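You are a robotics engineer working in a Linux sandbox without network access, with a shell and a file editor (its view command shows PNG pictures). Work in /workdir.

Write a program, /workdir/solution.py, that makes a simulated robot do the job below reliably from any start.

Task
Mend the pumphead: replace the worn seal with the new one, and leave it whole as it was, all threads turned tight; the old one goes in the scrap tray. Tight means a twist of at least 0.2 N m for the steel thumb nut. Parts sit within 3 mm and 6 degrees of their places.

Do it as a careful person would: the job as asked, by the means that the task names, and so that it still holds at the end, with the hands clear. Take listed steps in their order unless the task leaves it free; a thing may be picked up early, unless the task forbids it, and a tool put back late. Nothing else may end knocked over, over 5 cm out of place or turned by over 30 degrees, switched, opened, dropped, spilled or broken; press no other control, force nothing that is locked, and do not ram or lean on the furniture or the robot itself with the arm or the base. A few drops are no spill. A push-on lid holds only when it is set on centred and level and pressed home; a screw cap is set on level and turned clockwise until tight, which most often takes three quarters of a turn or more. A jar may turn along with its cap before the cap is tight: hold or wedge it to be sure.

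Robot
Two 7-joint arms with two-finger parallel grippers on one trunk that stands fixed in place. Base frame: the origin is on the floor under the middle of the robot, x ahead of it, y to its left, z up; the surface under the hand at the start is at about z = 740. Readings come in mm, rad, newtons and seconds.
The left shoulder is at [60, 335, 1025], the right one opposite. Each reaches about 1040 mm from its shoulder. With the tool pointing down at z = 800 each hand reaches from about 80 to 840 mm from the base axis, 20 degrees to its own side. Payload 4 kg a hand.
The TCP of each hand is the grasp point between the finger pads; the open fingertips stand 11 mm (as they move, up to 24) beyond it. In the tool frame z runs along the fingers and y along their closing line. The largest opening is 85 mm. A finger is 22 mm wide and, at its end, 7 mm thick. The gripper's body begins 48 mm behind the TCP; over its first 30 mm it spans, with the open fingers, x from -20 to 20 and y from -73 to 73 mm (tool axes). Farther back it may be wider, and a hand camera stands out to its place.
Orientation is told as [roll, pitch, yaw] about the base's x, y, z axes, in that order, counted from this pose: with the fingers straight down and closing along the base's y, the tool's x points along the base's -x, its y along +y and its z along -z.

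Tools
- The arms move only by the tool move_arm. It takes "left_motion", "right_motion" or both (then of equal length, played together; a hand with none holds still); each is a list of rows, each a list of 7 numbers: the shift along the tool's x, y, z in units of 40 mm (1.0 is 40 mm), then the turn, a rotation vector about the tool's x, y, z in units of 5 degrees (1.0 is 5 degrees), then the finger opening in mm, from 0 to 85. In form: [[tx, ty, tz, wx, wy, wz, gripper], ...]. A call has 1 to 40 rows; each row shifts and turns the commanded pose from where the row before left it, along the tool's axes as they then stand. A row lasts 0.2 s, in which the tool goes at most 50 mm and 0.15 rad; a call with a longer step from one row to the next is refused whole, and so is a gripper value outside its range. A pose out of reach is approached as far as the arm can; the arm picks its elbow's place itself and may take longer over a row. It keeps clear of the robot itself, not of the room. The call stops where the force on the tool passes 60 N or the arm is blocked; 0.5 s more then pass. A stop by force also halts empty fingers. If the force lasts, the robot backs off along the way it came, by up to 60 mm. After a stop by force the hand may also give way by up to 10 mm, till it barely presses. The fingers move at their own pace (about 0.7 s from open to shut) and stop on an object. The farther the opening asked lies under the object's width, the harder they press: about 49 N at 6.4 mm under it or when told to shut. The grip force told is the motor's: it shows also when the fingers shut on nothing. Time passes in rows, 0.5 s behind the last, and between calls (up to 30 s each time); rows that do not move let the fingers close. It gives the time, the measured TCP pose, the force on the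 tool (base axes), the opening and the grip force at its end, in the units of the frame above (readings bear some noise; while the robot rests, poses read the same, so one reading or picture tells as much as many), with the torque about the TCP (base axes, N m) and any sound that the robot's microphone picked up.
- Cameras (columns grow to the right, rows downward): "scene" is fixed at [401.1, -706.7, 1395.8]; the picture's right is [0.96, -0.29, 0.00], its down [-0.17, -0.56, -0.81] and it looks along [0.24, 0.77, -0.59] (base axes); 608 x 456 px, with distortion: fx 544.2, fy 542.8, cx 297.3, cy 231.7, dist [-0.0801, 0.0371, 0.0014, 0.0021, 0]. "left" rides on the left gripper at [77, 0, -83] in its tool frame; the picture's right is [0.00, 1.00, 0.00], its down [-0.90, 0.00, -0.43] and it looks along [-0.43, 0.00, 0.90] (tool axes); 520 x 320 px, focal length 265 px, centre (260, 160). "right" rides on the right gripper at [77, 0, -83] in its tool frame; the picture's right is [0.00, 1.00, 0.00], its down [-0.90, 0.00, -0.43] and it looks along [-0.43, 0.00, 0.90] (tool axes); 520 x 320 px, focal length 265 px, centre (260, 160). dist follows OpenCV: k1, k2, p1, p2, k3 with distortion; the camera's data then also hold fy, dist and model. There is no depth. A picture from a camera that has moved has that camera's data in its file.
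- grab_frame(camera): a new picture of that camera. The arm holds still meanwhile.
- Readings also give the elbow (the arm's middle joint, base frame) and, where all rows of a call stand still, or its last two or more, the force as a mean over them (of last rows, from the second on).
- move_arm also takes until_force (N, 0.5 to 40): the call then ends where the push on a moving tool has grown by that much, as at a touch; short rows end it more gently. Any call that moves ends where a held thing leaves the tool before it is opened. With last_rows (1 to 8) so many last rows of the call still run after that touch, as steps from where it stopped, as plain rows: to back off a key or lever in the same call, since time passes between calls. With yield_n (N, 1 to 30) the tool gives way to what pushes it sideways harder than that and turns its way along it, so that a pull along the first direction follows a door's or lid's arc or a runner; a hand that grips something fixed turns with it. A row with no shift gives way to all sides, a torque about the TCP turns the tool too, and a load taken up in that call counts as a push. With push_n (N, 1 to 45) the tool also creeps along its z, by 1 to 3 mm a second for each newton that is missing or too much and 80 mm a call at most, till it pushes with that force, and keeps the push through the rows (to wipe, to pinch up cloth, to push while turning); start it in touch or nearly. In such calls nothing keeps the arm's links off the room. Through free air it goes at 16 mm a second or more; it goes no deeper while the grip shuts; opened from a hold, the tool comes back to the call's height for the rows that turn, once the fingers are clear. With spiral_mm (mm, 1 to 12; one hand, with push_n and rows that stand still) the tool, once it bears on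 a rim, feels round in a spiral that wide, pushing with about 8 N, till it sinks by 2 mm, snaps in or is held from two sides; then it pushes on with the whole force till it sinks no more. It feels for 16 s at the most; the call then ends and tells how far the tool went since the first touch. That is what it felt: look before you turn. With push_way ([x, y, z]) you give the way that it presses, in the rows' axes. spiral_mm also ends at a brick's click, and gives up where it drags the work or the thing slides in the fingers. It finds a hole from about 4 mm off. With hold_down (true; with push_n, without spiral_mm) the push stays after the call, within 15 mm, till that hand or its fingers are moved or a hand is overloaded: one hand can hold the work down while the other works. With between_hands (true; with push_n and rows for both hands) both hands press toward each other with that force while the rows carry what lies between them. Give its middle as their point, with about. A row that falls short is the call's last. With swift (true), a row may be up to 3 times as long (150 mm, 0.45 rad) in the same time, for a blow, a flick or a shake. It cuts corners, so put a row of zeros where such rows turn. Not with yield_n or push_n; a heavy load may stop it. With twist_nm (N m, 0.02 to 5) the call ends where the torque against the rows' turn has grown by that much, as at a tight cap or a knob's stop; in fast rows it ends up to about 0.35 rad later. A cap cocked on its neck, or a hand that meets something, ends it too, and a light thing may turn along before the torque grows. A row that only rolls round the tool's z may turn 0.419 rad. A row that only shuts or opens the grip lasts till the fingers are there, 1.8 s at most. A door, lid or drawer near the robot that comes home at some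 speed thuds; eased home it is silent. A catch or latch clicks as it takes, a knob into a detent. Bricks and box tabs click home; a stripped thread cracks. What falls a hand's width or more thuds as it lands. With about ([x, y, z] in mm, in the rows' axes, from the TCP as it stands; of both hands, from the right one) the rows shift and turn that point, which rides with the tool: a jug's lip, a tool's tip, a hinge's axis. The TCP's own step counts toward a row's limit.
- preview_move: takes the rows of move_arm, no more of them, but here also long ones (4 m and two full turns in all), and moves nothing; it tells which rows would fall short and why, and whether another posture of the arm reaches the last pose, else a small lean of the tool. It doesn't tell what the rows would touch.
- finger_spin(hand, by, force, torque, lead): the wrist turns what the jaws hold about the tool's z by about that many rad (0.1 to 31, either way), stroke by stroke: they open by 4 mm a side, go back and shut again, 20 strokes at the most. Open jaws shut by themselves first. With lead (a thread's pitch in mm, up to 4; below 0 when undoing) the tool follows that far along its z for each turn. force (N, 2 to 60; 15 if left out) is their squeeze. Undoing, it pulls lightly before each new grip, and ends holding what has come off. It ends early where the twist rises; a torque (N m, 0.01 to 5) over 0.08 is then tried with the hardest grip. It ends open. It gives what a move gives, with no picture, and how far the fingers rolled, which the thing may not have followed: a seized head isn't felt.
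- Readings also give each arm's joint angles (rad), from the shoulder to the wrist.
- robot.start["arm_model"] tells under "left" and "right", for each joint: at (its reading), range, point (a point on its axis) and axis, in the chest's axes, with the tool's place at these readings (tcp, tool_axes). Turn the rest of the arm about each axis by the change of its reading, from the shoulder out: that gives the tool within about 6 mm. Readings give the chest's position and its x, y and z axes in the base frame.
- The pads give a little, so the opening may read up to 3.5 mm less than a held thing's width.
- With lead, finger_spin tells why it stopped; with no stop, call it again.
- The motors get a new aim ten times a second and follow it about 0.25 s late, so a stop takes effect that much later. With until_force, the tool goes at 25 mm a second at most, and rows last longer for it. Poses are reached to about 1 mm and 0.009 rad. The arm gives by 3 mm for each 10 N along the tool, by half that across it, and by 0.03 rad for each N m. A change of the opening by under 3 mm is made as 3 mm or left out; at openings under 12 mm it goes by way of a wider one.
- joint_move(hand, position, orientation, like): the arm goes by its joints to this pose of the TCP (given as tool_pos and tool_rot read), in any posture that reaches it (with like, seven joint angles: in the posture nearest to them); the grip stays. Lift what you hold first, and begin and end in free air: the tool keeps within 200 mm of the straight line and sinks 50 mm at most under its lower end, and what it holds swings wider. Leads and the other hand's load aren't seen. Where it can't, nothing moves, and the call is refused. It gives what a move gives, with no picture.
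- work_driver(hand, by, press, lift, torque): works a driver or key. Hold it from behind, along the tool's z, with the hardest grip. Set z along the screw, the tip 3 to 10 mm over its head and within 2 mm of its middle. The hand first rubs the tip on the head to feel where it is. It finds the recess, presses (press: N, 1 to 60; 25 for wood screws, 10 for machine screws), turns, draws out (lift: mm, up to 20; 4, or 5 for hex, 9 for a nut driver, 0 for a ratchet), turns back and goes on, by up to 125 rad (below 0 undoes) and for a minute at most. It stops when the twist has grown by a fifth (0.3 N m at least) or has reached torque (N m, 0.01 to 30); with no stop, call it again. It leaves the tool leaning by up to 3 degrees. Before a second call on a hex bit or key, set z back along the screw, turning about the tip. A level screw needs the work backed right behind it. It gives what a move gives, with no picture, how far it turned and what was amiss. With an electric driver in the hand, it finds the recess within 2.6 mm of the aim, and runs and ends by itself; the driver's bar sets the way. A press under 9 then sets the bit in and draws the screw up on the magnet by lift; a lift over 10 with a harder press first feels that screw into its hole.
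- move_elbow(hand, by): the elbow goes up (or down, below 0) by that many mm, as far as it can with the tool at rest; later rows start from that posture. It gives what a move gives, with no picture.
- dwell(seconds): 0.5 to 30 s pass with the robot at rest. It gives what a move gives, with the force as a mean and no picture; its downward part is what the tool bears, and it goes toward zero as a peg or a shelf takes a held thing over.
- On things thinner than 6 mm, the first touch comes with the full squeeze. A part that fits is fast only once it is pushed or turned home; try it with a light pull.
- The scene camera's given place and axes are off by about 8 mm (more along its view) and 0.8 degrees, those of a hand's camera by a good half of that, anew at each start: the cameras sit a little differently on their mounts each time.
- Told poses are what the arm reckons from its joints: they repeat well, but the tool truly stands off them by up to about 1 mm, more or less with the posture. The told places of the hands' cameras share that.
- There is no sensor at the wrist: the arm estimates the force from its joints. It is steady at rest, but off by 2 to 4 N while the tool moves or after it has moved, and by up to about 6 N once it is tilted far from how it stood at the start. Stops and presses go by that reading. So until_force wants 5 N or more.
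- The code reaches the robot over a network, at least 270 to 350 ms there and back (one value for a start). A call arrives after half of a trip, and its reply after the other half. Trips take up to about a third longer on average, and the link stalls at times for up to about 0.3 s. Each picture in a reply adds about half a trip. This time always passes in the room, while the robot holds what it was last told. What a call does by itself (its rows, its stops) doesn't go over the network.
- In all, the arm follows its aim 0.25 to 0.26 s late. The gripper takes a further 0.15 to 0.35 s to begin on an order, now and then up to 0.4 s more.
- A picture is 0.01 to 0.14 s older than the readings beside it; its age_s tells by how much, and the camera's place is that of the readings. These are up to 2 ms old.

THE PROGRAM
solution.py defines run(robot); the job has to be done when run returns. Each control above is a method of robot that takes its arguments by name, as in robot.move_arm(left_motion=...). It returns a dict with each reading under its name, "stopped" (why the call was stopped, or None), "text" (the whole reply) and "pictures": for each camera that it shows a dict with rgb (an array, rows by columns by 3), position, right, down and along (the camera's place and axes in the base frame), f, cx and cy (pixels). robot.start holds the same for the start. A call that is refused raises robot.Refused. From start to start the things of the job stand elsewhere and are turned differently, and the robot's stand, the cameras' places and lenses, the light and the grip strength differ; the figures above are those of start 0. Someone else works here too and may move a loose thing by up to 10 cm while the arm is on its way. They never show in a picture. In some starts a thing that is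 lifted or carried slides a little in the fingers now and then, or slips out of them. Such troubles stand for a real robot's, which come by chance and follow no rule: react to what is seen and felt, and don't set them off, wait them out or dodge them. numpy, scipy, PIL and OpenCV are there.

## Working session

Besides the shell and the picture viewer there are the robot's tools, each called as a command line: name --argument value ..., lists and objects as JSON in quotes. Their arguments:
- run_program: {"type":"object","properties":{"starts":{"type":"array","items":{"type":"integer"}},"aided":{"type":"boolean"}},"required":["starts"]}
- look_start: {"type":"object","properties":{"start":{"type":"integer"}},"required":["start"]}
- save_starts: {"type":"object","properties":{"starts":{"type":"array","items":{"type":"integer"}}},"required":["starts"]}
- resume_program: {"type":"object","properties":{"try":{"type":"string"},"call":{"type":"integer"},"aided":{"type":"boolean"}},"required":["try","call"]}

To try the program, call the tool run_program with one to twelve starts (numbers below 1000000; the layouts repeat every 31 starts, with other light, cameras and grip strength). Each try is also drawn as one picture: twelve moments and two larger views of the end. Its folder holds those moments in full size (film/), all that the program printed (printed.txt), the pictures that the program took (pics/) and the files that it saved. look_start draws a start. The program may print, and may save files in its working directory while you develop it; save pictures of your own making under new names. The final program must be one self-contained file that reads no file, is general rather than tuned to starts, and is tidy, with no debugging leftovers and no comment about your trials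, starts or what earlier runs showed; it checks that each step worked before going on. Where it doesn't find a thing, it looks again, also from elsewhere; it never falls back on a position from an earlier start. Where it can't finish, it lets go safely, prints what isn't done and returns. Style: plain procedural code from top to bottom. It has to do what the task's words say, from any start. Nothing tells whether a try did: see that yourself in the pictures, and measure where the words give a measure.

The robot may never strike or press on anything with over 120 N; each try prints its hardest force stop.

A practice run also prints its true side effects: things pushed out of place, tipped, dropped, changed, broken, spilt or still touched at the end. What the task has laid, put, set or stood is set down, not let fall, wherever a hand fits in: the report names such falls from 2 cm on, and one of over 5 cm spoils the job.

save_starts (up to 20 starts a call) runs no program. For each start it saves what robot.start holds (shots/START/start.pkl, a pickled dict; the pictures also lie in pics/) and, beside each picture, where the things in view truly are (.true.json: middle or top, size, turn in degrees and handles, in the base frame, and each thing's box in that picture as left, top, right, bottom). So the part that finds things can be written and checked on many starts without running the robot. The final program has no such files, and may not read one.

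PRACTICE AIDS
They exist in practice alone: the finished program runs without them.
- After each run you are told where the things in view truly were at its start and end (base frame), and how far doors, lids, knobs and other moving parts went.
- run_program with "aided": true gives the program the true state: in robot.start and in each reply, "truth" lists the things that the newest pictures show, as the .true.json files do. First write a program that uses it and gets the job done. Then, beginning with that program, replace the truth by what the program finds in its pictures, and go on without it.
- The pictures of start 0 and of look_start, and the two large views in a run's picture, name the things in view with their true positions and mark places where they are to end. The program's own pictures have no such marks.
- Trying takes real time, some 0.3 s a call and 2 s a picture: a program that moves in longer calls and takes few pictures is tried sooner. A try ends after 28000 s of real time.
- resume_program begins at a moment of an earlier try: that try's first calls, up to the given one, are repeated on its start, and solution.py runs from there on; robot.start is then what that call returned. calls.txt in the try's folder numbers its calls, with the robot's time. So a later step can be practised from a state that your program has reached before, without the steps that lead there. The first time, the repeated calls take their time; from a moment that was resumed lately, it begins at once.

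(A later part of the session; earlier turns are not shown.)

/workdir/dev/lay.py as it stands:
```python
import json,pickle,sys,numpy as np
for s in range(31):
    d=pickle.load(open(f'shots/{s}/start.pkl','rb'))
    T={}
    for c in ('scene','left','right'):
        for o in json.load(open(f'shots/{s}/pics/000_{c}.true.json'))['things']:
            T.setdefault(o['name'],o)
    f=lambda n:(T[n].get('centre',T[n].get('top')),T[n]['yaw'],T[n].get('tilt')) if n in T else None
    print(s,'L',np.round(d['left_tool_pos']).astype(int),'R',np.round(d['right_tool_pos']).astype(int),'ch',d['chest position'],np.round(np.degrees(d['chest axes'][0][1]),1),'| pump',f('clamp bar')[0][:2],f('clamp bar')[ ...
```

```bash
cd /workdir && sed -n 680,1100p dev/main.py
```

```text
        for hand in SIDE:
            for x in (670, 470):
                station = np.array([x, y * SIDE[hand], now.table + 235])
                travel(hand, np.r_[station, heading(station - SHOULDER[hand]) + SIDE[hand] * twist, 0])
                fresh.append(look(hand))
        views += fresh
        place = find_pump(fresh)
        if place:
            now.pump = {hand: (place[0] * [1, 1, 0] + UP * now.table, place[1]) for hand in SIDE}
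            now.place = {name: seat_of(name, now.hand) for name in ("head block", "clamp bar") + NUTS}
            return views
    raise Unfinished("the pump was not found")


def circle_pump(hand, windings):
    """Takes pictures of the pump from all round."""
    centre = now.pump[hand][0]
    views = []
    for winding in windings:
        yaw = heading(centre - SHOULDER[hand]) + SIDE[hand] * winding
        travel(hand, np.r_[centre + UP * 160, yaw, 0], 70)
        views.append(look(hand))
    return views


def feel_height():
    """Touches the top of a nut, which tells the height of the table."""
    hand = hand_for(now.pump[now.hand][0])
    nut = min((now.place[name][0] for name in NUTS), key=lambda at: np.linalg.norm(at - SHOULDER[hand]))
    pose = np.r_[nut + UP * (7.5 + finger_length(0)), pose_of(hand)[3], 0]
    travel(hand, raised(pose, 15), 0)
    set_fingers(hand, 0)
    error = lower(hand, pose, past=15)
    if abs(error) > 12:
        raise Unfinished("the pump is not where it was seen")
    glide(hand, raised(pose, 25))
    now.table += error
    now.pump = {hand: (centre + UP * error, axes) for hand, (centre, axes) in now.pump.items()}


def calibrate(hand, views):
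    """Solves for the camera's mount and the pump's place from its screws and nuts. Tells if that worked."""
    height = relief()
    sightings = []
    for view in views:
        centre, axes = fit([view], PUMP_EDGES, now.pump[hand], (14, 14, 10, 0, 0, 3), 8000).place
        for edges, at in LANDMARKS:
            if edges is SCREW and not in_sight(view.eye, now.pump[hand][0] + now.pump[hand][1] @ at, height):
                continue
            found = fit([view], edges, (centre + axes @ at, LEVEL), (2, 2, 0, 0, 0, 0), 200)
            if found.quality > 0.45:
                at, seen = at + UP * edges[0, 0, 2], found.place[0] + UP * edges[0, 0, 2]
                sightings.append((view, at, project(view, seen)))
    if len(sightings) < 12:
        return False

    def pump_of(x):
        return now.pump[hand][0] + [x[6], x[7], 0], turn("z", x[8]) @ now.pump[hand][1]

    def misses(x):
        centre, axes = pump_of(x)
        for view in views:
            mount_camera(view, x[:6])
        errors = [project(view, centre + axes @ at) - pixel for view, at, pixel in sightings]
        return np.r_[np.ravel(errors), x[:6] * [0.03, 0.03, 0.03, 0.3, 0.3, 0.3]]

    rough = least_squares(misses, np.zeros(9), loss="soft_l1").x
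    best = least_squares(misses, rough, loss="cauchy", f_scale=0.4).x
    if np.median(abs(misses(best))) > 0.5:
        return False
    now.mount[hand], now.pump[hand] = best[:6], pump_of(best)
    return True


def face_inlet(views):
    """Turns the pump's x axis toward its blue inlet, away from the red outlet."""
    for _ in range(2):
        centre, axes = seat_of("head block", now.hand)
        port = centre + axes @ PARTS["head block"].mark + block([-3] * 3, [3] * 3, 2)
        blue, red = (sum(sample(view, view.colour[colour], port).sum() for view in views)
                     for colour in ("blue", "red"))
        if blue > red:
            return
        now.pump = {hand: (centre, axes @ turn("z", 180)) for hand, (centre, axes) in now.pump.items()}
    raise Unfinished("the ports of the head block were not seen")


def learn_bench():
    """Finds the pump, calibrates both cameras, maps the bench and finds the tray and the new seal."""
    views = survey()
    near = hand_for(now.pump[now.hand][0])
    hands = sorted(SIDE, key=lambda hand: hand == near)
    close = {hand: circle_pump(hand, (30, 120, 210, 300)) for hand in hands}
    feel_height()
    for hand in hands:
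        if not calibrate(hand, close[hand]):
            close[hand] += circle_pump(hand, (255, 165, 75))
            if not calibrate(hand, close[hand]):
                raise Unfinished(f"the {hand} camera could not be calibrated")
    views += close["left"] + close["right"]
    for view in views:
        mount_camera(view, now.mount[view.hand])
    face_inlet(close[near])
    now.place = {name: seat_of(name, near) for name in ("worn seal", "head block", "clamp bar") + NUTS}

    map_bench(views)
    for name in ("scrap tray", "new seal"):
        fits = [found for view in views for found in identify(name, [view], candidates(name, view)[:2], False)]
        best = max(fits, key=lambda found: found.gain, default=None)
        now.place[name] = (best.place[0] if best else np.array([500, 0, now.table + 5]),
                           best.place[1] if best and name == "scrap tray" else LEVEL)
    find("scrap tray")
    find("new seal")


# ---------------------------------------------------------------- taking and putting

def approach_opening(name):
    return PARTS[name].size[1] + (14 if PARTS[name].round else 18)


def all_poses(hand, points, yaws, tilts):
    """Every combination, with the yaws brought into the wrist's range."""
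    poses = np.array([[*point, yaw, tilt] for point in points for yaw in yaws for tilt in tilts], float)
    lowest = heading(poses[:, :3] - SHOULDER[hand]) + (-10 if hand == "left" else -350)
    poses[:, 3] = lowest + (poses[:, 3] - lowest) % 360
    return poses


def awkwardness(hand, poses, shape, height):
    """The cost of passing close to things, of tilting and turning, and of working out of reach."""
    narrow = sum(np.clip(-headroom(poses, shape, height, margin), 0, 3) for margin in (5, 9, 16)) / 6
    reachable = in_reach(hand, poses) & in_reach(hand, raised(poses, 25))
    return narrow + abs(poses[:, 4]) / 10 + abs(poses[:, 3] - pose_of(hand)[3]) / 500 + 1000 * ~reachable


def plan_grasp(name, hand):
    """The best way for a hand to take a part: its cost, the pose and how the part will be held."""
    thing = PARTS[name]
    centre, axes = now.place[name]
    if is_seated(name):
        centre, axes = seat_of(name, hand)
    if not thing.round:
        yaws = heading(axes[:, 0]) + np.array([0, 180])
    elif abs(axes[2, 2]) < 0.99:
        yaws = heading(axes[:, 2]) + np.array([0, 180])
    else:
        yaws = heading(now.pump[hand][1][:, 0]) + np.arange(0, 360, 10)
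    poses = np.tile(all_poses(hand, [centre], yaws, (0, 10, 20, 30, -10, -20, -30, -45)), (3, 1))
    tool = tool_axes(poses)
    tip = finger_length(thing.size[1])
    aside = np.repeat([0, 5, -5], len(poses) // 3)
    poses[:, :3] -= tool[:, :, 2] * (tip - thing.bite) + tool[:, :, 0] * aside[:, None]

    shape = np.vstack([hand_shape(approach_opening(name)), finger_shape(thing.size[1], 1),
                       finger_shape(thing.size[1], -1)])
    height = relief(name)
    rise = np.maximum(0, 1.5 - headroom(poses, shape, height, 2))
    poses = raised(poses, rise)
    offset = np.einsum("nij,ni->nj", tool, centre - poses[:, :3])
    lean = np.degrees(np.arctan2(-tool[:, :, 0] @ axes[:, 2], -tool[:, :, 2] @ axes[:, 2]))
    cost = (awkwardness(hand, poses, shape, height) + rise + abs(offset[:, 0]) / 4 + abs(lean) / 20
            + abs(lean - lean.clip(-45, 30)) / 5 + 1000 * ((offset[:, 2] > tip) | (abs(offset[:, 0]) > 7)))
    for failed in now.failed:
        cost += 2 * (np.linalg.norm(centre - failed[0]) < 8) * np.cos(np.radians(poses[:, 3] - failed[1])) ** 8
    if not thing.round and abs(axes[2, 1]) > 0.6:
        cost += 1000
    best = cost.argmin()
    facing = 0 if thing.round or tool[best, :, 0] @ axes[:, 0] * np.cos(np.radians(lean[best])) < 0 else 180
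    return cost[best], poses[best], SimpleNamespace(name=name, offset=offset[best], lean=lean[best], facing=facing)


def free_spots(name, hand, near):
    """Open places on the bare table, close to a point, where the part can be taken up again."""
    free = now.bare & (relief(name) < now.table + 1)
    room = cv2.distanceTransform(np.uint8(free), cv2.DIST_L2, 5) * CELL
    usable = (room > PARTS[name].size[0] / 2 + 34) & (CELLS[..., 0] > 370)
    goal = now.place["scrap tray"][0] if name == "worn seal" else seat_of(name, hand)[0]
    for user in (hand, hand_for(goal)):
        distance = np.linalg.norm(CELLS - SHOULDER[user][:2], axis=-1)
        usable &= (distance > 330) & (distance < 660)
    points = CELLS[::5, ::5][usable[::5, ::5]]
    points = points[np.argsort(np.linalg.norm(points - near[:2], axis=1))[:60:6]]
    return np.c_[points, np.full(len(points), now.table)]


def plan_release(hand, hold, goal, near):
    """The pose at which a held part rests at its goal, or None if the hand cannot bring it there."""
    thing = PARTS[hold.name]
    yaws = heading(now.pump[hand][1][:, 0]) + np.arange(0, 360, 15)
    if goal == "seat":
        points, tilts = [seat_of(hold.name, hand)[0] + UP * THREAD * (hold.name in NUTS)], [hold.lean]
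        if not thing.round:
            yaws = yaws[0] - hold.facing + np.array([0, 180] if hold.name == "clamp bar" else [0])
        if abs(hold.lean) > 15:
            return None
    elif goal == "tray":
        centre, axes = now.place["scrap tray"]
        points = [centre + axes @ (x, y, -7) for x, y in ((0, 0), (20, 0), (-20, 0), (0, 12), (0, -12))]
        tilts = (0, 8, 16, 24, -8, -16, -24)
    else:
        points, tilts = free_spots(hold.name, hand, near), [np.clip(hold.lean, -45, 30)]
        if not len(points):
            return None
    poses = all_poses(hand, points, yaws, tilts)
    tool = tool_axes(poses)
    cost = np.linalg.norm(poses[:, :2] - points[0][:2], axis=1) / 30
    poses[:, :3] -= tool @ hold.offset
    if goal != "seat":
        poses[:, 2] -= (tool[:, 2] @ (held_shape(hold) - hold.offset).T).min(1)

    shape = hand_shape(approach_opening(hold.name))
    height = relief(hold.name)
    rise = np.maximum(0, -headroom(poses, shape, height, 2))
    poses = raised(poses, rise)
    cost += awkwardness(hand, poses, shape, height) + rise + 1000 * (rise > (3 if goal == "seat" else 8))
    return poses[cost.argmin()] if cost.min() < 1000 else None


def grasp(hand, name):
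    """Shuts the fingers and checks by their width that they have the part."""
    set_fingers(hand, 0)
    if not -4.5 < opening_of(hand) - PARTS[name].size[1] < 2.5:
        set_fingers(hand, approach_opening(name))
        raise Mishap("the fingers did not close on it")


def take(name, goal):
    plans = {hand: plan_grasp(name, hand) for hand in SIDE}
    costs = {hand: cost + 0.3 * (hand != now.hand) + 2 * (plan_release(hand, hold, goal, pose) is None)
             for hand, (cost, pose, hold) in plans.items()}
    hand = min(costs, key=costs.get)
    if costs[hand] >= 1000:
        raise Unfinished(f"the {name} lies where the fingers cannot take it")
    _, pose, hold = plans[hand]
    travel(hand, pose, approach_opening(name))
    set_fingers(hand, approach_opening(name))
    now.failed.append((now.place[name][0], pose[3]))
    if lower(hand, pose) > 3:
        raise Mishap("the fingers landed on something")
    grasp(hand, name)
    now.failed.pop()
    now.hold = hold


def measure_hold(hand):
    """Finds how the part sits between the fingers now."""
    hold, edges = now.hold, PARTS[now.hold.name].edges
    view = look(hand)
    position, axes = measured(hand)
    place = position + axes @ (hold.offset * [1, 0, 1]), axes @ held_axes(hold)
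    steady = fit([view], edges, place, (2.5, 0, 0, 0, 0, 0), 100, axes)
    slid = fit([view], edges, place, (9, 0, 7, 0, 25, 0), 6000, axes)
    found = slid if slid.quality > steady.quality + 0.12 else steady
    if found.quality > 0.35:
        hold.offset = axes.T @ (found.place[0] - position)
        x, _, z = axes.T @ found.place[1][:, 2]
        hold.lean = np.degrees(np.arctan2(-x, -z))


def push_home(hand, pose):
    """Lowers the held part onto the studs or the piston, feeling for the hole if it catches."""
    if lower(hand, pose, past=6) > 3.5:
        play(hand, np.zeros((2, 6)), push_n=10, spiral_mm=4)
        pose = np.r_[measured(hand)[0][:2], pose[2:]]
        play(hand, np.tile([0, 0, -4, 0, 0, 0], (4, 1)))
        now.aim[hand] = measured(hand)
        if lower(hand, pose, past=6) > 3.5:
            raise Mishap("it did not go down onto its seat")
    if now.hold.name not in NUTS:
        lower(hand, pose, past=9, force=18 if now.hold.name == "new seal" else 8)


def put(goal):
    """Puts the held part on its seat, in the tray or aside. Tells if this hand could do that."""
    hand, name = now.hand, now.hold.name
    for checked in (False, True):
        pose = plan_release(hand, now.hold, goal, pose_of(hand))
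        if pose is None:
            return False
        travel(hand, pose)
        if not checked:
            measure_hold(hand)
    if goal == "seat":
        push_home(hand, pose)
    elif lower(hand, pose, past=10) > 8:
        now.bare[rectangle((pose[:3], LEVEL), 50, 50)] = False
        raise Mishap("something is in the way under it")

    hold, now.hold = now.hold, None
    position, axes = measured(hand)
    centre = position + axes @ hold.offset
    centre[2] = {"aside": now.table, "tray": now.table + 4}.get(goal, 0) + PARTS[name].size[2] / 2
    now.place[name] = seat_of(name, hand) if goal == "seat" else (centre, turn("z", pose[3] + hold.facing))
    set_fingers(hand, approach_opening(name))
    if goal == "seat" and name in NUTS:
        screw_on(hand, name)
    return True


# ---------------------------------------------------------------- the thumb nuts

def grip_nut(hand, name, risen, yaw):
    """Opens the fingers, swings round to a yaw and grips a nut that stands some way up its stud."""
    pose = np.r_[seat_of(name, hand)[0] + UP * (risen + 20.5), yaw, 0]
    set_fingers(hand, approach_opening(name))
    glide(hand, np.r_[pose[:3], pose_of(hand)[3], 0])
    roll(hand, yaw)
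    glide(hand, pose)
    grasp(hand, name)


def unscrew(name):
    """Turns a nut off its stud stroke by stroke, until it follows a light pull."""
    hand = hand_for(now.place[name][0])
    centre = seat_of(name, hand)[0]
    first, last = yaw_range(hand, centre)
    pose = np.r_[centre + UP * 21, first, 0]
    travel(hand, pose, approach_opening(name))
    if lower(hand, pose) > 3:
        raise Mishap("the fingers landed on something")
    now.tight.discard(name)
    risen, stroke = 0.0, PITCH * (last - first) / 360
    for _ in range(16):
        grip_nut(hand, name, risen, first)
        roll(hand, last, stroke)
        risen = min(risen + stroke, THREAD)
        if risen > THREAD - 2:
            before, pose = measured(hand)[0][2], pose_of(hand)
            follow(hand, between(pose, raised(pose, 4.5), 1.5))
            if measured(hand)[0][2] - before > 2.5:
                now.hold = SimpleNamespace(name=name, offset=UP * 20.5, lean=0.0, facing=0)
                return
            follow(hand, [pose])
    set_fingers(hand, approach_opening(name))
    raise Unfinished(f"the {name} does not come off")


def screw_on(hand, name):
    """Turns a nut down stroke by stroke, until it resists the twist right after two fresh grips."""
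    last, first = yaw_range(hand, seat_of(name, hand)[0])
    risen, firm = THREAD, 0
    for _ in range(20):
        grip_nut(hand, name, risen, first)
        if risen > THREAD - 1.5:
            follow(hand, [raised(pose_of(hand), -2)])
        stopped = roll(hand, last, -PITCH * (first - last) / 360, twist_nm=TWIST)
        yaw = pose_of(hand)[3]
        if stopped:
            roll(hand, max(last, yaw - 40))
        risen = max(0.0, risen - PITCH * (first - yaw) / 360)
        firm = firm + 1 if stopped and first - yaw < 70 else 0
        if firm == 2:
            now.tight.add(name)
            break
    set_fingers(hand, approach_opening(name))


# ---------------------------------------------------------------- the job

def is_seated(name):
    centre, axes = now.place[name]
    seat, pump = seat_of(name, hand_for(centre))
    return (np.linalg.norm(centre - seat) < 3 and axes[2, 2] > 0.99
            and (name != "head block" or axes[:, 0] @ pump[:, 0] > 0))


def has_arrived(name, goal):
    centre = now.place[name][0]
    if goal == "seat":
        return is_seated(name) and (name not in NUTS or name in now.tight)
    if goal == "tray":
        middle, axes = now.place["scrap tray"]
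        return (abs(axes.T @ (centre - middle)) < (52, 37, 8)).all()
    return centre[2] < now.table + 40


def is_on_stud(name):
    centre = now.place[name][0]
    return name in NUTS and (abs(centre - seat_of(name, hand_for(centre))[0]) < (4, 4, THREAD + 3)).all()


def bring(name, goal):
    """Takes a part to its goal ("aside", "tray" or "seat"), again if need be, until it is seen there."""
    for _ in range(10):
        try:
            if now.hold:
                put("aside")
            if goal == "tray":
                find("scrap tray")
            find(name)
            if has_arrived(name, goal):
                return
            if is_on_stud(name):
                unscrew(name)
            else:
                take(name, goal)
            if not put(goal) and not put("aside"):
                raise Unfinished(f"there is no room for the {name}")
        except Mishap as mishap:
            print(f"The {name}: {mishap}.")
    raise Unfinished(f"the {name} could not be brought to its place")


def withdraw():
    """Sets down what is still held and takes the hand away."""
    for _ in range(3):
        try:
            if now.hold and not put("aside"):
                lower(now.hand, pose_of(now.hand), past=now.aim[now.hand][0][2] - now.table)
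                now.hold = None
                set_fingers(now.hand, 50)
            travel(now.hand, REST[now.hand], 85)
            return
        except (Mishap, now.robot.Refused) as mishap:
            print(f"While withdrawing: {mishap}.")


def begin(robot):
    now.robot, now.reading = robot, robot.start
    now.random = np.random.default_rng(0)
```

```bash
cd /workdir && cat dev/wrap.py dev/off.py dev/o1.py; ls runs dev; nproc; free -g
```

```text
# ======== development wrapper (not part of the final program) ========
import pickle as _pk, time as _tm, traceback as _tb
np.set_printoptions(precision=1, suppress=True, linewidth=200)
_D = SimpleNamespace(n=0, pic=0, truth={}, depth=0)
def _state():
    return {k: v for k, v in vars(now).items() if k not in ('robot', 'reading', 'random')}
class _Robot:
    def __init__(s, r):
        s.r = r; s.start = r.start; s.Refused = r.Refused; s.note(r.start)
    def note(s, r):
        if r.get('truth'):
            names = {o['name'] for o in r['truth']}
            for n in names: _D.truth[n] = [o for o in r['truth'] if o['name'] == n]
            _D.last = names
    def move_arm(s, **k):
        r = s.r.move_arm(**k); _D.n += 1
        h = 'left' if 'left_motion' in k else 'right'
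        opt = {a: b for a, b in k.items() if not a.endswith('_motion')}
        ex = [l for l in r['text'].split('\n') if not l.startswith(('left_', 'right_', 'chest', 'clock', 'left joints', 'right joints', 'stopped in row')) and l.strip()]
        print(f"   [{_D.n}] {r['clock']:.0f}s {h[0]} n={len(k[h+'_motion'])} p={np.array(r[h+'_tool_pos'])} r={np.degrees(r[h+'_tool_rot'])} j7={r[h+'_joint angles'][6]:.2f} F={np.array(r[h+'_contact_force'])} Tz={r[h+'_torque'][2]} o={r[h+'_opening']} g={r[h+'_grip_force']} {opt or ''} {'STOP '+r['stopped'][:70] if r['stopped'] else ''} {str(ex)[:200] if ex else ''}")
        return r
    def grab_frame(s, camera):
        r = s.r.grab_frame(camera=camera); _D.n += 1; s.note(r)
        p = dict(r['pictures'][camera]); p['rgb'] = cv2.imencode('.png', p['rgb'])[1]
        st = _state(); st.pop('ground', None); st.pop('tall', None); st.pop('bare', None)
        _pk.dump({'pic': p, 'hand': camera, 'reading': {k: v for k, v in now.reading.items() if k not in ('pictures', 'truth')}, 'truth': r.get('truth'), 'state': st}, open(f'v{_D.n:03d}.pkl', 'wb'))
        print(f"   [{_D.n}] picture {camera}")
        return r
_TN = {'inlet nut': 'steel thumb nut', 'outlet nut': 'steel thumb nut', 'head block': 'steel head block', 'new seal': 'seal', 'scrap tray': 'scrap tray'}
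def _true(name, c):
    n = _TN.get(name, name); os = _D.truth.get(n, [])
    if not os: return ''
    o = min(os, key=lambda o: np.linalg.norm(np.array(o.get('centre', o.get('top'))) - c))
    t = np.array(o.get('centre', o.get('top')))
    return f"TRUE {t} yaw {o.get('yaw')} tilt {o.get('tilt')} err {c - t}" + ('' if n in _D.last else ' (stale)')
def _trace(fn, show):
    f = globals()[fn]
    def g(*a, **k):
        t = _tm.process_time()
        r = f(*a, **k)
        try:
            m = show(r, *a, **k)
            if m: print(f"  {fn}: {m} ({_tm.process_time()-t:.1f}s cpu)")
        except Exception: _tb.print_exc()
        return r
    globals()[fn] = g
def _pl(p): return f"{p[0]} yaw {heading(p[1][:,0]):.1f} tilt {np.degrees(np.arccos(np.clip(p[1][2,2],-1,1))):.0f}/{heading(p[1][:,2]):.0f}"
_trace('find', lambda r, n: f"{n} {_pl(now.place[n])} {_true(n, now.place[n][0])}")
_trace('fit', lambda r, v, e, p, s, t, *a: (t in (1000, 100) or len(a) or e is PUMP_EDGES) and f"spread {s} q={r.quality:.2f} g={r.gain:.3f} {_pl(r.place)}")
_trace('identify', lambda r, n, v, p, t: f"{n} views {len(v)} points {len(p)} " + '; '.join(f"q={f.quality:.2f} g={f.gain:.3f} {_pl(f.place)}" for f in r[:4]))
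_trace('calibrate', lambda r, h, v: f"{h} {r} mount {np.round(now.mount[h],2).tolist()} pump {_pl(now.pump[h])} table {now.table:.1f}")
_trace('plan_grasp', lambda r, n, h: f"{n} {h} cost {r[0]:.2f} pose {r[1]} off {r[2].offset} lean {r[2].lean:.0f} facing {r[2].facing}")
_trace('plan_release', lambda r, h, hold, g, near: f"{hold.name} {h} {g} {r}")
_trace('measure_hold', lambda r, h: f"{now.hold.name} off {now.hold.offset} lean {now.hold.lean:.1f} {_true(now.hold.name, measured(h)[0] + measured(h)[1] @ now.hold.offset)}")
_trace('lower', lambda r, *a, **k: f"{r:.1f}")
_bring = bring
def bring(name, goal):
    print(f"== {name} -> {goal} at call {_D.n}, {now.reading['clock']:.0f}s")
    _pk.dump(_state(), open(f'state{_D.n:03d}.pkl', 'wb'))
    return _bring(name, goal)
_map = map_bench
def map_bench(views):
    _map(views)
    h = relief() - now.table
    im = np.dstack([np.clip(h * 10, 0, 255), now.bare * 120, np.clip(h, 0, 255)]).astype(np.uint8)
    cv2.imwrite('map.png', im[::-1, ::-1])
_run = run
def run(robot):
    _pk.dump({k: v for k, v in robot.start.items()}, open('start.pkl', 'wb'))
    try: _run(_Robot(robot))
    except Exception: print(_tb.format_exc())
    print(' ' * 3000 + '.')
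"""offline helpers"""
import sys,pickle,glob,json,time; sys.path.insert(0,'/workdir/dev')
import main as M
from main import *
np.set_printoptions(precision=1,suppress=True,linewidth=200)
class Fake:
    Refused=RuntimeError
    def __init__(s,st): s.start=st
def old(f):
    d=pickle.load(open(f'/workdir/runs/{f}.pkl','rb')); now.reading=d['r']; v=develop('right',d['pic']); v.rgb=d['pic']['rgb']; return v
def setup0():
    begin(Fake(pickle.load(open('/workdir/shots/0/start.pkl','rb'))))
    now.mount['right']=np.r_[-3.6,.54,-8.54,np.degrees([.00224,.00017,.0038])]
    now.table=739.05; now.pump={h:(np.array([687.3,-49.6,739.05]),turn('z',90)) for h in SIDE}; now.tall=np.zeros(CELLS.shape[:2],bool)
def draw(v,E,place,im=None,sc=3,col=(0,0,255)):
    if im is None: im=cv2.resize(v.rgb[:,:,::-1],None,fx=sc,fy=sc,interpolation=cv2.INTER_CUBIC)
    X=E@place[1].T; P=X[:,0]+place[0]; to=v.eye-P; to/=np.linalg.norm(to,axis=1,keepdims=True)
    seen=np.maximum((X[:,2]*to).sum(1),(X[:,3]*to).sum(1))>.1
    for q in project(v,P)[seen]: cv2.circle(im,tuple(np.round(((q+.5)*sc-.5)*8).astype(int)),8,col,-1,cv2.LINE_AA,3)
    return im
def pl(p): return f"{p[0]} yaw {heading(p[1][:,0]):.1f} tilt {np.degrees(np.arccos(np.clip(p[1][2,2],-1,1))):.0f}/{heading(p[1][:,2]):.0f}"
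def grid(ims,cols,out):
    H=max(i.shape[0] for i in ims);W=max(i.shape[1] for i in ims)
    ims=[np.pad(i,((0,H-i.shape[0]),(0,W-i.shape[1]),(0,0))) for i in ims]
    while len(ims)%cols: ims.append(np.zeros_like(ims[0]))
    cv2.imwrite(out,np.vstack([np.hstack(ims[i:i+cols]) for i in range(0,len(ims),cols)]))
def setup(run):
    begin(Fake(pickle.load(open(f'{run}/start.pkl','rb'))))
    fs=sorted(glob.glob(f'{run}/state*.pkl'))
    if fs: vars(now).update(pickle.load(open(fs[0],'rb')))
def load(run,n,state=True):
    d=pickle.load(open(f'{run}/v{n:03d}.pkl','rb')); p=d['pic']; p['rgb']=cv2.imdecode(p['rgb'],1)
    if state: vars(now).update(d['state'])
    now.reading=d['reading']; v=develop(d['hand'],p); v.rgb=p['rgb']; v.truth=d['truth']; v.n=n; return v
def paint(v):
    im=v.rgb[:,:,::-1].copy(); im[~v.clear]=im[~v.clear]//2+np.uint8([60,0,60])
    for c,col in dict(table=(0,160,0),board=(120,120,0),yellow=(0,255,255),brown=(0,100,255),blue=(255,0,0),red=(0,0,255)).items(): im[v.colour[c]]=im[v.colour[c]]//2+np.uint8(col)//2
    return im
from off import *
setup0()
ims=[]
for f in ['007_start0/e5','007_start0/e3','007_start0/d2','008_start0/f3','008_start0/f4','008_start0/f5','009_start0/f8','007_start0/e7','006_start0/n4']:
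    v=old(f); im=paint(v)
    for q in spots(v,None): cv2.circle(im,tuple(int(a) for a in q),3,(255,255,255),-1)
    ims.append(im)
grid(ims,3,'/tmp/m1.png')
for f,name,off in [('006_start0/n0','inlet nut',19),('006_start0/n1','inlet nut',19),('007_start0/d2','clamp bar',22.5),('007_start0/d8','head block',17),('009_start0/h1','head block',17),('008_start0/f3','worn seal',22),('009_start0/f7','new seal',21.5),('009_start0/f8','new seal',21.5)]:
    v=old(f); p,R=measured('right'); hold=SimpleNamespace(name=name,offset=UP*off,lean=0,facing=0); E=PARTS[name].edges
    place=p+R@hold.offset,R@held_axes(hold)
    t=time.time()
    for sp,n in (((2.5,0,0,0,0,0),100),((9,0,7,0,25,0),6000),((9,0,7,0,25,0),6000)):
        r=fit([v],E,place,sp,n,R); x,_,z=R.T@r.place[1][:,2]
        print(f,name,R.T@(r.place[0]-p),'lean %.1f q %.2f g %.3f'%(np.degrees(np.arctan2(-x,-z)),r.quality,r.gain),round(time.time()-t,2))
dev:
c1.py
c2.py
crop.py
e1.py
e10.py
e11.py
e12.py
e13.py
e2.py
e3.py
e4.py
e5.py
e6.py
e7.py
e8.py
e9.py
lay.py
lib0.py
main.py
mk.py
o1.py
off.py
t1.py
t2.py
t3.py
t4.py
v1.py
wrap.py

runs:
003_start0
004_start0
005_start0
006_start0
007_start0
008_start0
009_start0
010_start0
011_start0
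012_start0
013_start0
014_start0
015_start0
016_start17
016_start19
017_start0
017_start22
017_start9
018_start0
018_start22
018_start9
2
               total        used        free      shared  buff/cache   available
Mem:               3           0           3           0           0           3
Swap:              0           0           0
```

```bash
cd /workdir && sed -n 1100,1130p dev/main.py; ls runs/018_start0 | head -100; python dev/lay.py | head -40; du -sh runs shots; df -h /workdir
```

```text
    now.random = np.random.default_rng(0)
    now.hand, now.hold = "right", None
    now.aim = {hand: measured(hand) for hand in SIDE}
    now.grip = {hand: 85 for hand in SIDE}
    now.mount = {hand: np.zeros(6) for hand in SIDE}
    now.shade = {hand: table_shade(robot.start["pictures"][hand]["rgb"]) for hand in SIDE}
    now.table, now.ground = 740.0, np.zeros(CELLS.shape[:2], np.float32)
    now.pump, now.place, now.failed, now.tight = {}, {}, [], set()


def run(robot):
    steps = [("inlet nut", "aside"), ("outlet nut", "aside"), ("clamp bar", "aside"), ("head block", "aside"),
             ("worn seal", "tray"), ("new seal", "seat"), ("head block", "seat"), ("clamp bar", "seat"),
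             ("outlet nut", "seat"), ("inlet nut", "seat")]
    begin(robot)
    try:
        learn_bench()
        while steps:
            bring(*steps[0])
            steps.pop(0)
        print("The seal is replaced, the nuts are tight and the worn seal lies in the scrap tray.")
    except (Unfinished, Mishap, robot.Refused) as trouble:
        print(f"Stopped: {trouble}. Not done: " + ", ".join(f"{name} ({goal})" for name, goal in steps) + ".")
    withdraw()
calls.txt
film
film.png
map.png
pics
printed.txt
solution.py
start.pkl
state045.pkl
state106.pkl
state172.pkl
state194.pkl
state212.pkl
v004.pkl
v006.pkl
v009.pkl
v011.pkl
v014.pkl
v016.pkl
v018.pkl
v020.pkl
v023.pkl
v025.pkl
v027.pkl
v029.pkl
v036.pkl
v038.pkl
v040.pkl
v042.pkl
v045.pkl
v048.pkl
v100.pkl
v106.pkl
v109.pkl
v161.pkl
v164.pkl
v167.pkl
v169.pkl
v172.pkl
v175.pkl
v177.pkl
v186.pkl
v192.pkl
v194.pkl
v197.pkl
v206.pkl
v212.pkl
v214.pkl
v216.pkl
v218.pkl
v220.pkl
v222.pkl
v224.pkl
v226.pkl
v234.pkl
v240.pkl
v242.pkl
v244.pkl
v246.pkl
v248.pkl
v250.pkl
v252.pkl
v254.pkl
v256.pkl
v258.pkl
v260.pkl
v262.pkl
v264.pkl
v267.pkl
v269.pkl
v272.pkl
v274.pkl
v277.pkl
v279.pkl
v281.pkl
v283.pkl
v285.pkl
v287.pkl
v289.pkl
v291.pkl
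v293.pkl
v295.pkl
0 L [ 440  134 1104] R [ 399 -228 1110] ch [-0.2, -0.0, 1024.8] 0.0 | pump [688.0, -50.0] -90.0 seal ([540.0, 94.0, 744.0], -150.0, 0) tray ([725.0, -233.0, 744.0], -79.0) board ([690.0, 191.0, 746.0], -97.0)
1 L [ 456  294 1070] R [ 510 -187 1039] ch [-0.0, 0.0, 1024.8] 0.0 | pump [688.0, 50.0] -90.0 seal ([587.0, 384.0, 744.0], -98.0, 0) tray ([668.0, -173.0, 744.0], -108.0) board ([719.0, 308.0, 746.0], -92.0)
2 L [ 524  147 1024] R [ 392 -242 1126] ch [-0.1, 0.1, 1024.8] 0.0 | pump [688.0, -100.0] -90.0 seal ([747.0, 271.0, 744.0], -177.0, 0) tray ([683.0, -316.0, 744.0], -73.0) board ([634.0, 114.0, 746.0], -110.0)
3 L [ 484  247 1069] R [ 453  -79 1072] ch [-0.0, 0.1, 1024.8] 0.0 | pump [638.0, 150.0] -90.0 seal ([745.0, 174.0, 744.0], 38.0, 0) tray ([672.0, -69.0, 744.0], -54.0) board ([535.0, 334.0, 746.0], -85.0)
4 L [ 414  200 1094] R [ 418 -190 1113] ch [0.1, 0.1, 1024.9] 0.0 | pump [638.0, 50.0] -90.0 seal ([682.0, 241.0, 752.0], -39.0, 0) tray ([611.0, -171.0, 744.0], -86.0) board ([664.0, 295.0, 746.0], -107.0)
5 L [ 430  162 1057] R [ 463 -287 1101] ch [-0.1, 0.0, 1024.8] 0.0 | pump [638.0, -50.0] -90.0 seal ([646.0, 189.0, 752.0], -119.0, 0) tray ([616.0, -232.0, 744.0], -55.0) board ([591.0, 164.0, 746.0], -54.0)
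6 L [ 453   78 1107] R [ 499 -382 1091] ch [0.1, 0.0, 1024.8] 0.0 | pump [638.0, -100.0] -90.0 seal ([707.0, 6.0, 744.0], 85.0, 0) tray ([671.0, -249.0, 744.0], -87.0) board ([590.0, 113.0, 746.0], -93.0)
7 L [ 418  192 1123] R [ 488 -240 1052] ch [0.1, 0.0, 1025.0] 0.0 | pump [638.0, 50.0] -90.0 seal ([485.0, 47.0, 744.0], 61.0, 0) tray ([611.0, -161.0, 744.0], -79.0) board ([623.0, 305.0, 746.0], -118.0)
8 L [ 368   75 1134] R [ 395 -235 1130] ch [0.0, -0.1, 1024.8] 0.0 | pump [638.0, -100.0] -90.0 seal ([508.0, -143.0, 744.0], 161.0, 0) tray ([604.0, -263.0, 744.0], -77.0) board ([544.0, 141.0, 746.0], -105.0)
9 L [ 495  223 1041] R [ 441 -131 1094] ch [-0.0, -0.2, 1024.8] 0.0 | pump [638.0, 50.0] -90.0 seal ([587.0, 36.0, 749.0], 87.0, 40) tray ([611.0, -88.0, 744.0], -88.0) board ([506.0, 282.0, 746.0], -128.0)
10 L [ 540   57 1092] R [ 464 -284 1063] ch [-0.1, -0.0, 1024.9] 0.0 | pump [688.0, -100.0] -90.0 seal ([644.0, -111.0, 752.0], 69.0, 0) tray ([658.0, -276.0, 744.0], -60.0) board ([711.0, 136.0, 746.0], -98.0)
11 L [ 428  167 1115] R [ 404 -220 1112] ch [0.0, -0.2, 1024.8] 0.0 | pump [688.0, -100.0] -90.0 seal ([551.0, 249.0, 744.0], 117.0, 0) tray ([633.0, -288.0, 744.0], -74.0) board ([618.0, 90.0, 746.0], -85.0)
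12 L [ 441  128 1122] R [ 414 -199 1074] ch [0.1, 0.1, 1024.8] 0.0 | pump [638.0, -50.0] -90.0 seal ([502.0, 299.0, 744.0], -93.0, 0) tray ([539.0, -227.0, 744.0], -124.0) board ([672.0, 149.0, 746.0], -99.0)
13 L [ 433  156 1118] R [ 399 -230 1095] ch [0.0, -0.0, 1024.7] 0.0 | pump [638.0, -100.0] -90.0 seal ([555.0, 207.0, 749.0], -116.0, 43) tray ([594.0, -271.0, 744.0], -105.0) board ([659.0, 133.0, 746.0], -91.0)
14 L [ 443  124 1104] R [ 407 -214 1131] ch [-0.0, -0.1, 1024.9] 0.0 | pump [638.0, -50.0] -90.0 seal ([586.0, 181.0, 752.0], -129.0, 0) tray ([577.0, -261.0, 744.0], -87.0) board ([556.0, 173.0, 746.0], -117.0)
15 L [ 436  146 1126] R [ 504 -204 1030] ch [-0.1, -0.0, 1024.8] 0.0 | pump [638.0, -50.0] -90.0 seal ([757.0, 239.0, 744.0], -139.0, 0) tray ([632.0, -237.0, 744.0], -99.0) board ([595.0, 149.0, 746.0], -88.0)
16 L [ 475  264 1095] R [ 431 -161 1084] ch [0.1, 0.1, 1024.8] 0.0 | pump [638.0, 50.0] -90.0 seal ([595.0, 112.0, 752.0], 16.0, 0) tray ([643.0, -102.0, 744.0], -90.0) board ([604.0, 308.0, 746.0], -71.0)
17 L [ 434  150 1081] R [ 413 -202 1077] ch [0.1, -0.2, 1024.8] 0.0 | pump [688.0, 0.0] -90.0 seal ([539.0, 195.0, 752.0], -33.0, 0) tray ([576.0, -157.0, 744.0], -85.0) board ([550.0, 206.0, 746.0], -51.0)
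18 L [ 497  219 1063] R [ 510 -188 1038] ch [-0.1, 0.0, 1024.7] 0.0 | pump [638.0, 50.0] -90.0 seal ([477.0, 94.0, 744.0], 30.0, 0) tray ([595.0, -169.0, 744.0], -96.0) board ([673.0, 288.0, 746.0], -81.0)
19 L [ 432  159 1085] R [ 427 -170 1093] ch [-0.0, 0.1, 1024.7] 0.0 | pump [688.0, 0.0] -90.0 seal ([592.0, 234.0, 752.0], 155.0, 0) tray ([650.0, -192.0, 744.0], -95.0) board ([617.0, 182.0, 746.0], -50.0)
20 L [ 422  183 1121] R [ 488 -240 1027] ch [-0.1, 0.2, 1024.8] 0.0 | pump [638.0, 50.0] -90.0 seal ([540.0, 89.0, 744.0], -88.0, 0) tray ([717.0, -141.0, 744.0], -97.0) board ([617.0, 277.0, 746.0], -88.0)
21 L [ 428  166 1067] R [ 423 -180 1120] ch [-0.0, -0.0, 1024.8] 0.0 | pump [638.0, -50.0] -90.0 seal ([428.0, 302.0, 744.0], 51.0, 0) tray ([538.0, -172.0, 744.0], -67.0) board ([603.0, 136.0, 746.0], -75.0)
22 L [ 446  111 1056] R [ 458 -292 1111] ch [0.0, 0.1, 1024.7] 0.0 | pump [688.0, -100.0] -90.0 seal ([610.0, 199.0, 749.0], -178.0, 41) tray ([676.0, -259.0, 744.0], -115.0) board ([691.0, 110.0, 746.0], -88.0)
23 L [ 444  118 1059] R [ 516 -355 1025] ch [-0.1, 0.0, 1024.9] 0.0 | pump [688.0, -100.0] -90.0 seal ([698.0, 270.0, 744.0], -48.0, 0) tray ([687.0, -305.0, 744.0], -63.0) board ([666.0, 81.0, 746.0], -93.0)
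24 L [ 502  207 1024] R [ 438 -137 1131] ch [-0.0, -0.2, 1024.9] 0.0 | pump [638.0, 50.0] -90.0 seal ([464.0, 236.0, 744.0], 76.0, 0) tray ([651.0, -174.0, 744.0], -95.0) board ([664.0, 263.0, 746.0], -97.0)
25 L [ 530  118 1025] R [ 397 -233 1111] ch [0.0, 0.1, 1024.8] 0.0 | pump [688.0, -100.0] -90.0 seal ([615.0, 185.0, 752.0], -51.0, 0) tray ([529.0, -170.0, 744.0], 164.0) board ([620.0, 136.0, 746.0], -86.0)
26 L [ 376   11 1030] R [ 472 -412 1046] ch [0.0, 0.1, 1024.7] 0.0 | pump [638.0, -150.0] -90.0 seal ([421.0, -90.0, 744.0], -95.0, 0) tray ([490.0, -294.0, 744.0], 38.0) board ([560.0, 70.0, 746.0], -88.0)
27 L [ 478  258 1036] R [ 525 -141 1032] ch [0.2, -0.1, 1024.6] 0.0 | pump [638.0, 50.0] -90.0 seal ([492.0, 158.0, 744.0], 138.0, 0) tray ([717.0, -100.0, 744.0], -95.0) board ([594.0, 288.0, 746.0], -83.0)
28 L [ 506  200 1056] R [ 433 -154 1060] ch [0.1, -0.1, 1024.8] 0.0 | pump [638.0, 50.0] -90.0 seal ([437.0, 127.0, 744.0], 175.0, 0) tray ([635.0, -129.0, 744.0], -87.0) board ([557.0, 301.0, 746.0], -116.0)
29 L [ 430  165 1065] R [ 492 -231 1053] ch [0.1, -0.1, 1024.7] 0.0 | pump [688.0, 0.0] -90.0 seal ([500.0, 293.0, 744.0], -52.0, 0) tray ([714.0, -142.0, 744.0], -79.0) board ([713.0, 203.0, 746.0], -80.0)
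30 L [ 484  247 1077] R [ 436 -146 1080] ch [0.1, 0.0, 1024.6] 0.0 | pump [638.0, 50.0] -90.0 seal ([548.0, -20.0, 744.0], 102.0, 0) tray ([595.0, -138.0, 744.0], -81.0) board ([661.0, 230.0, 746.0], -95.0)
313M	runs
80M	shots
Filesystem      Size  Used Avail Use% Mounted on
/dev/vda        252G  1.8G   80G   3% /
```

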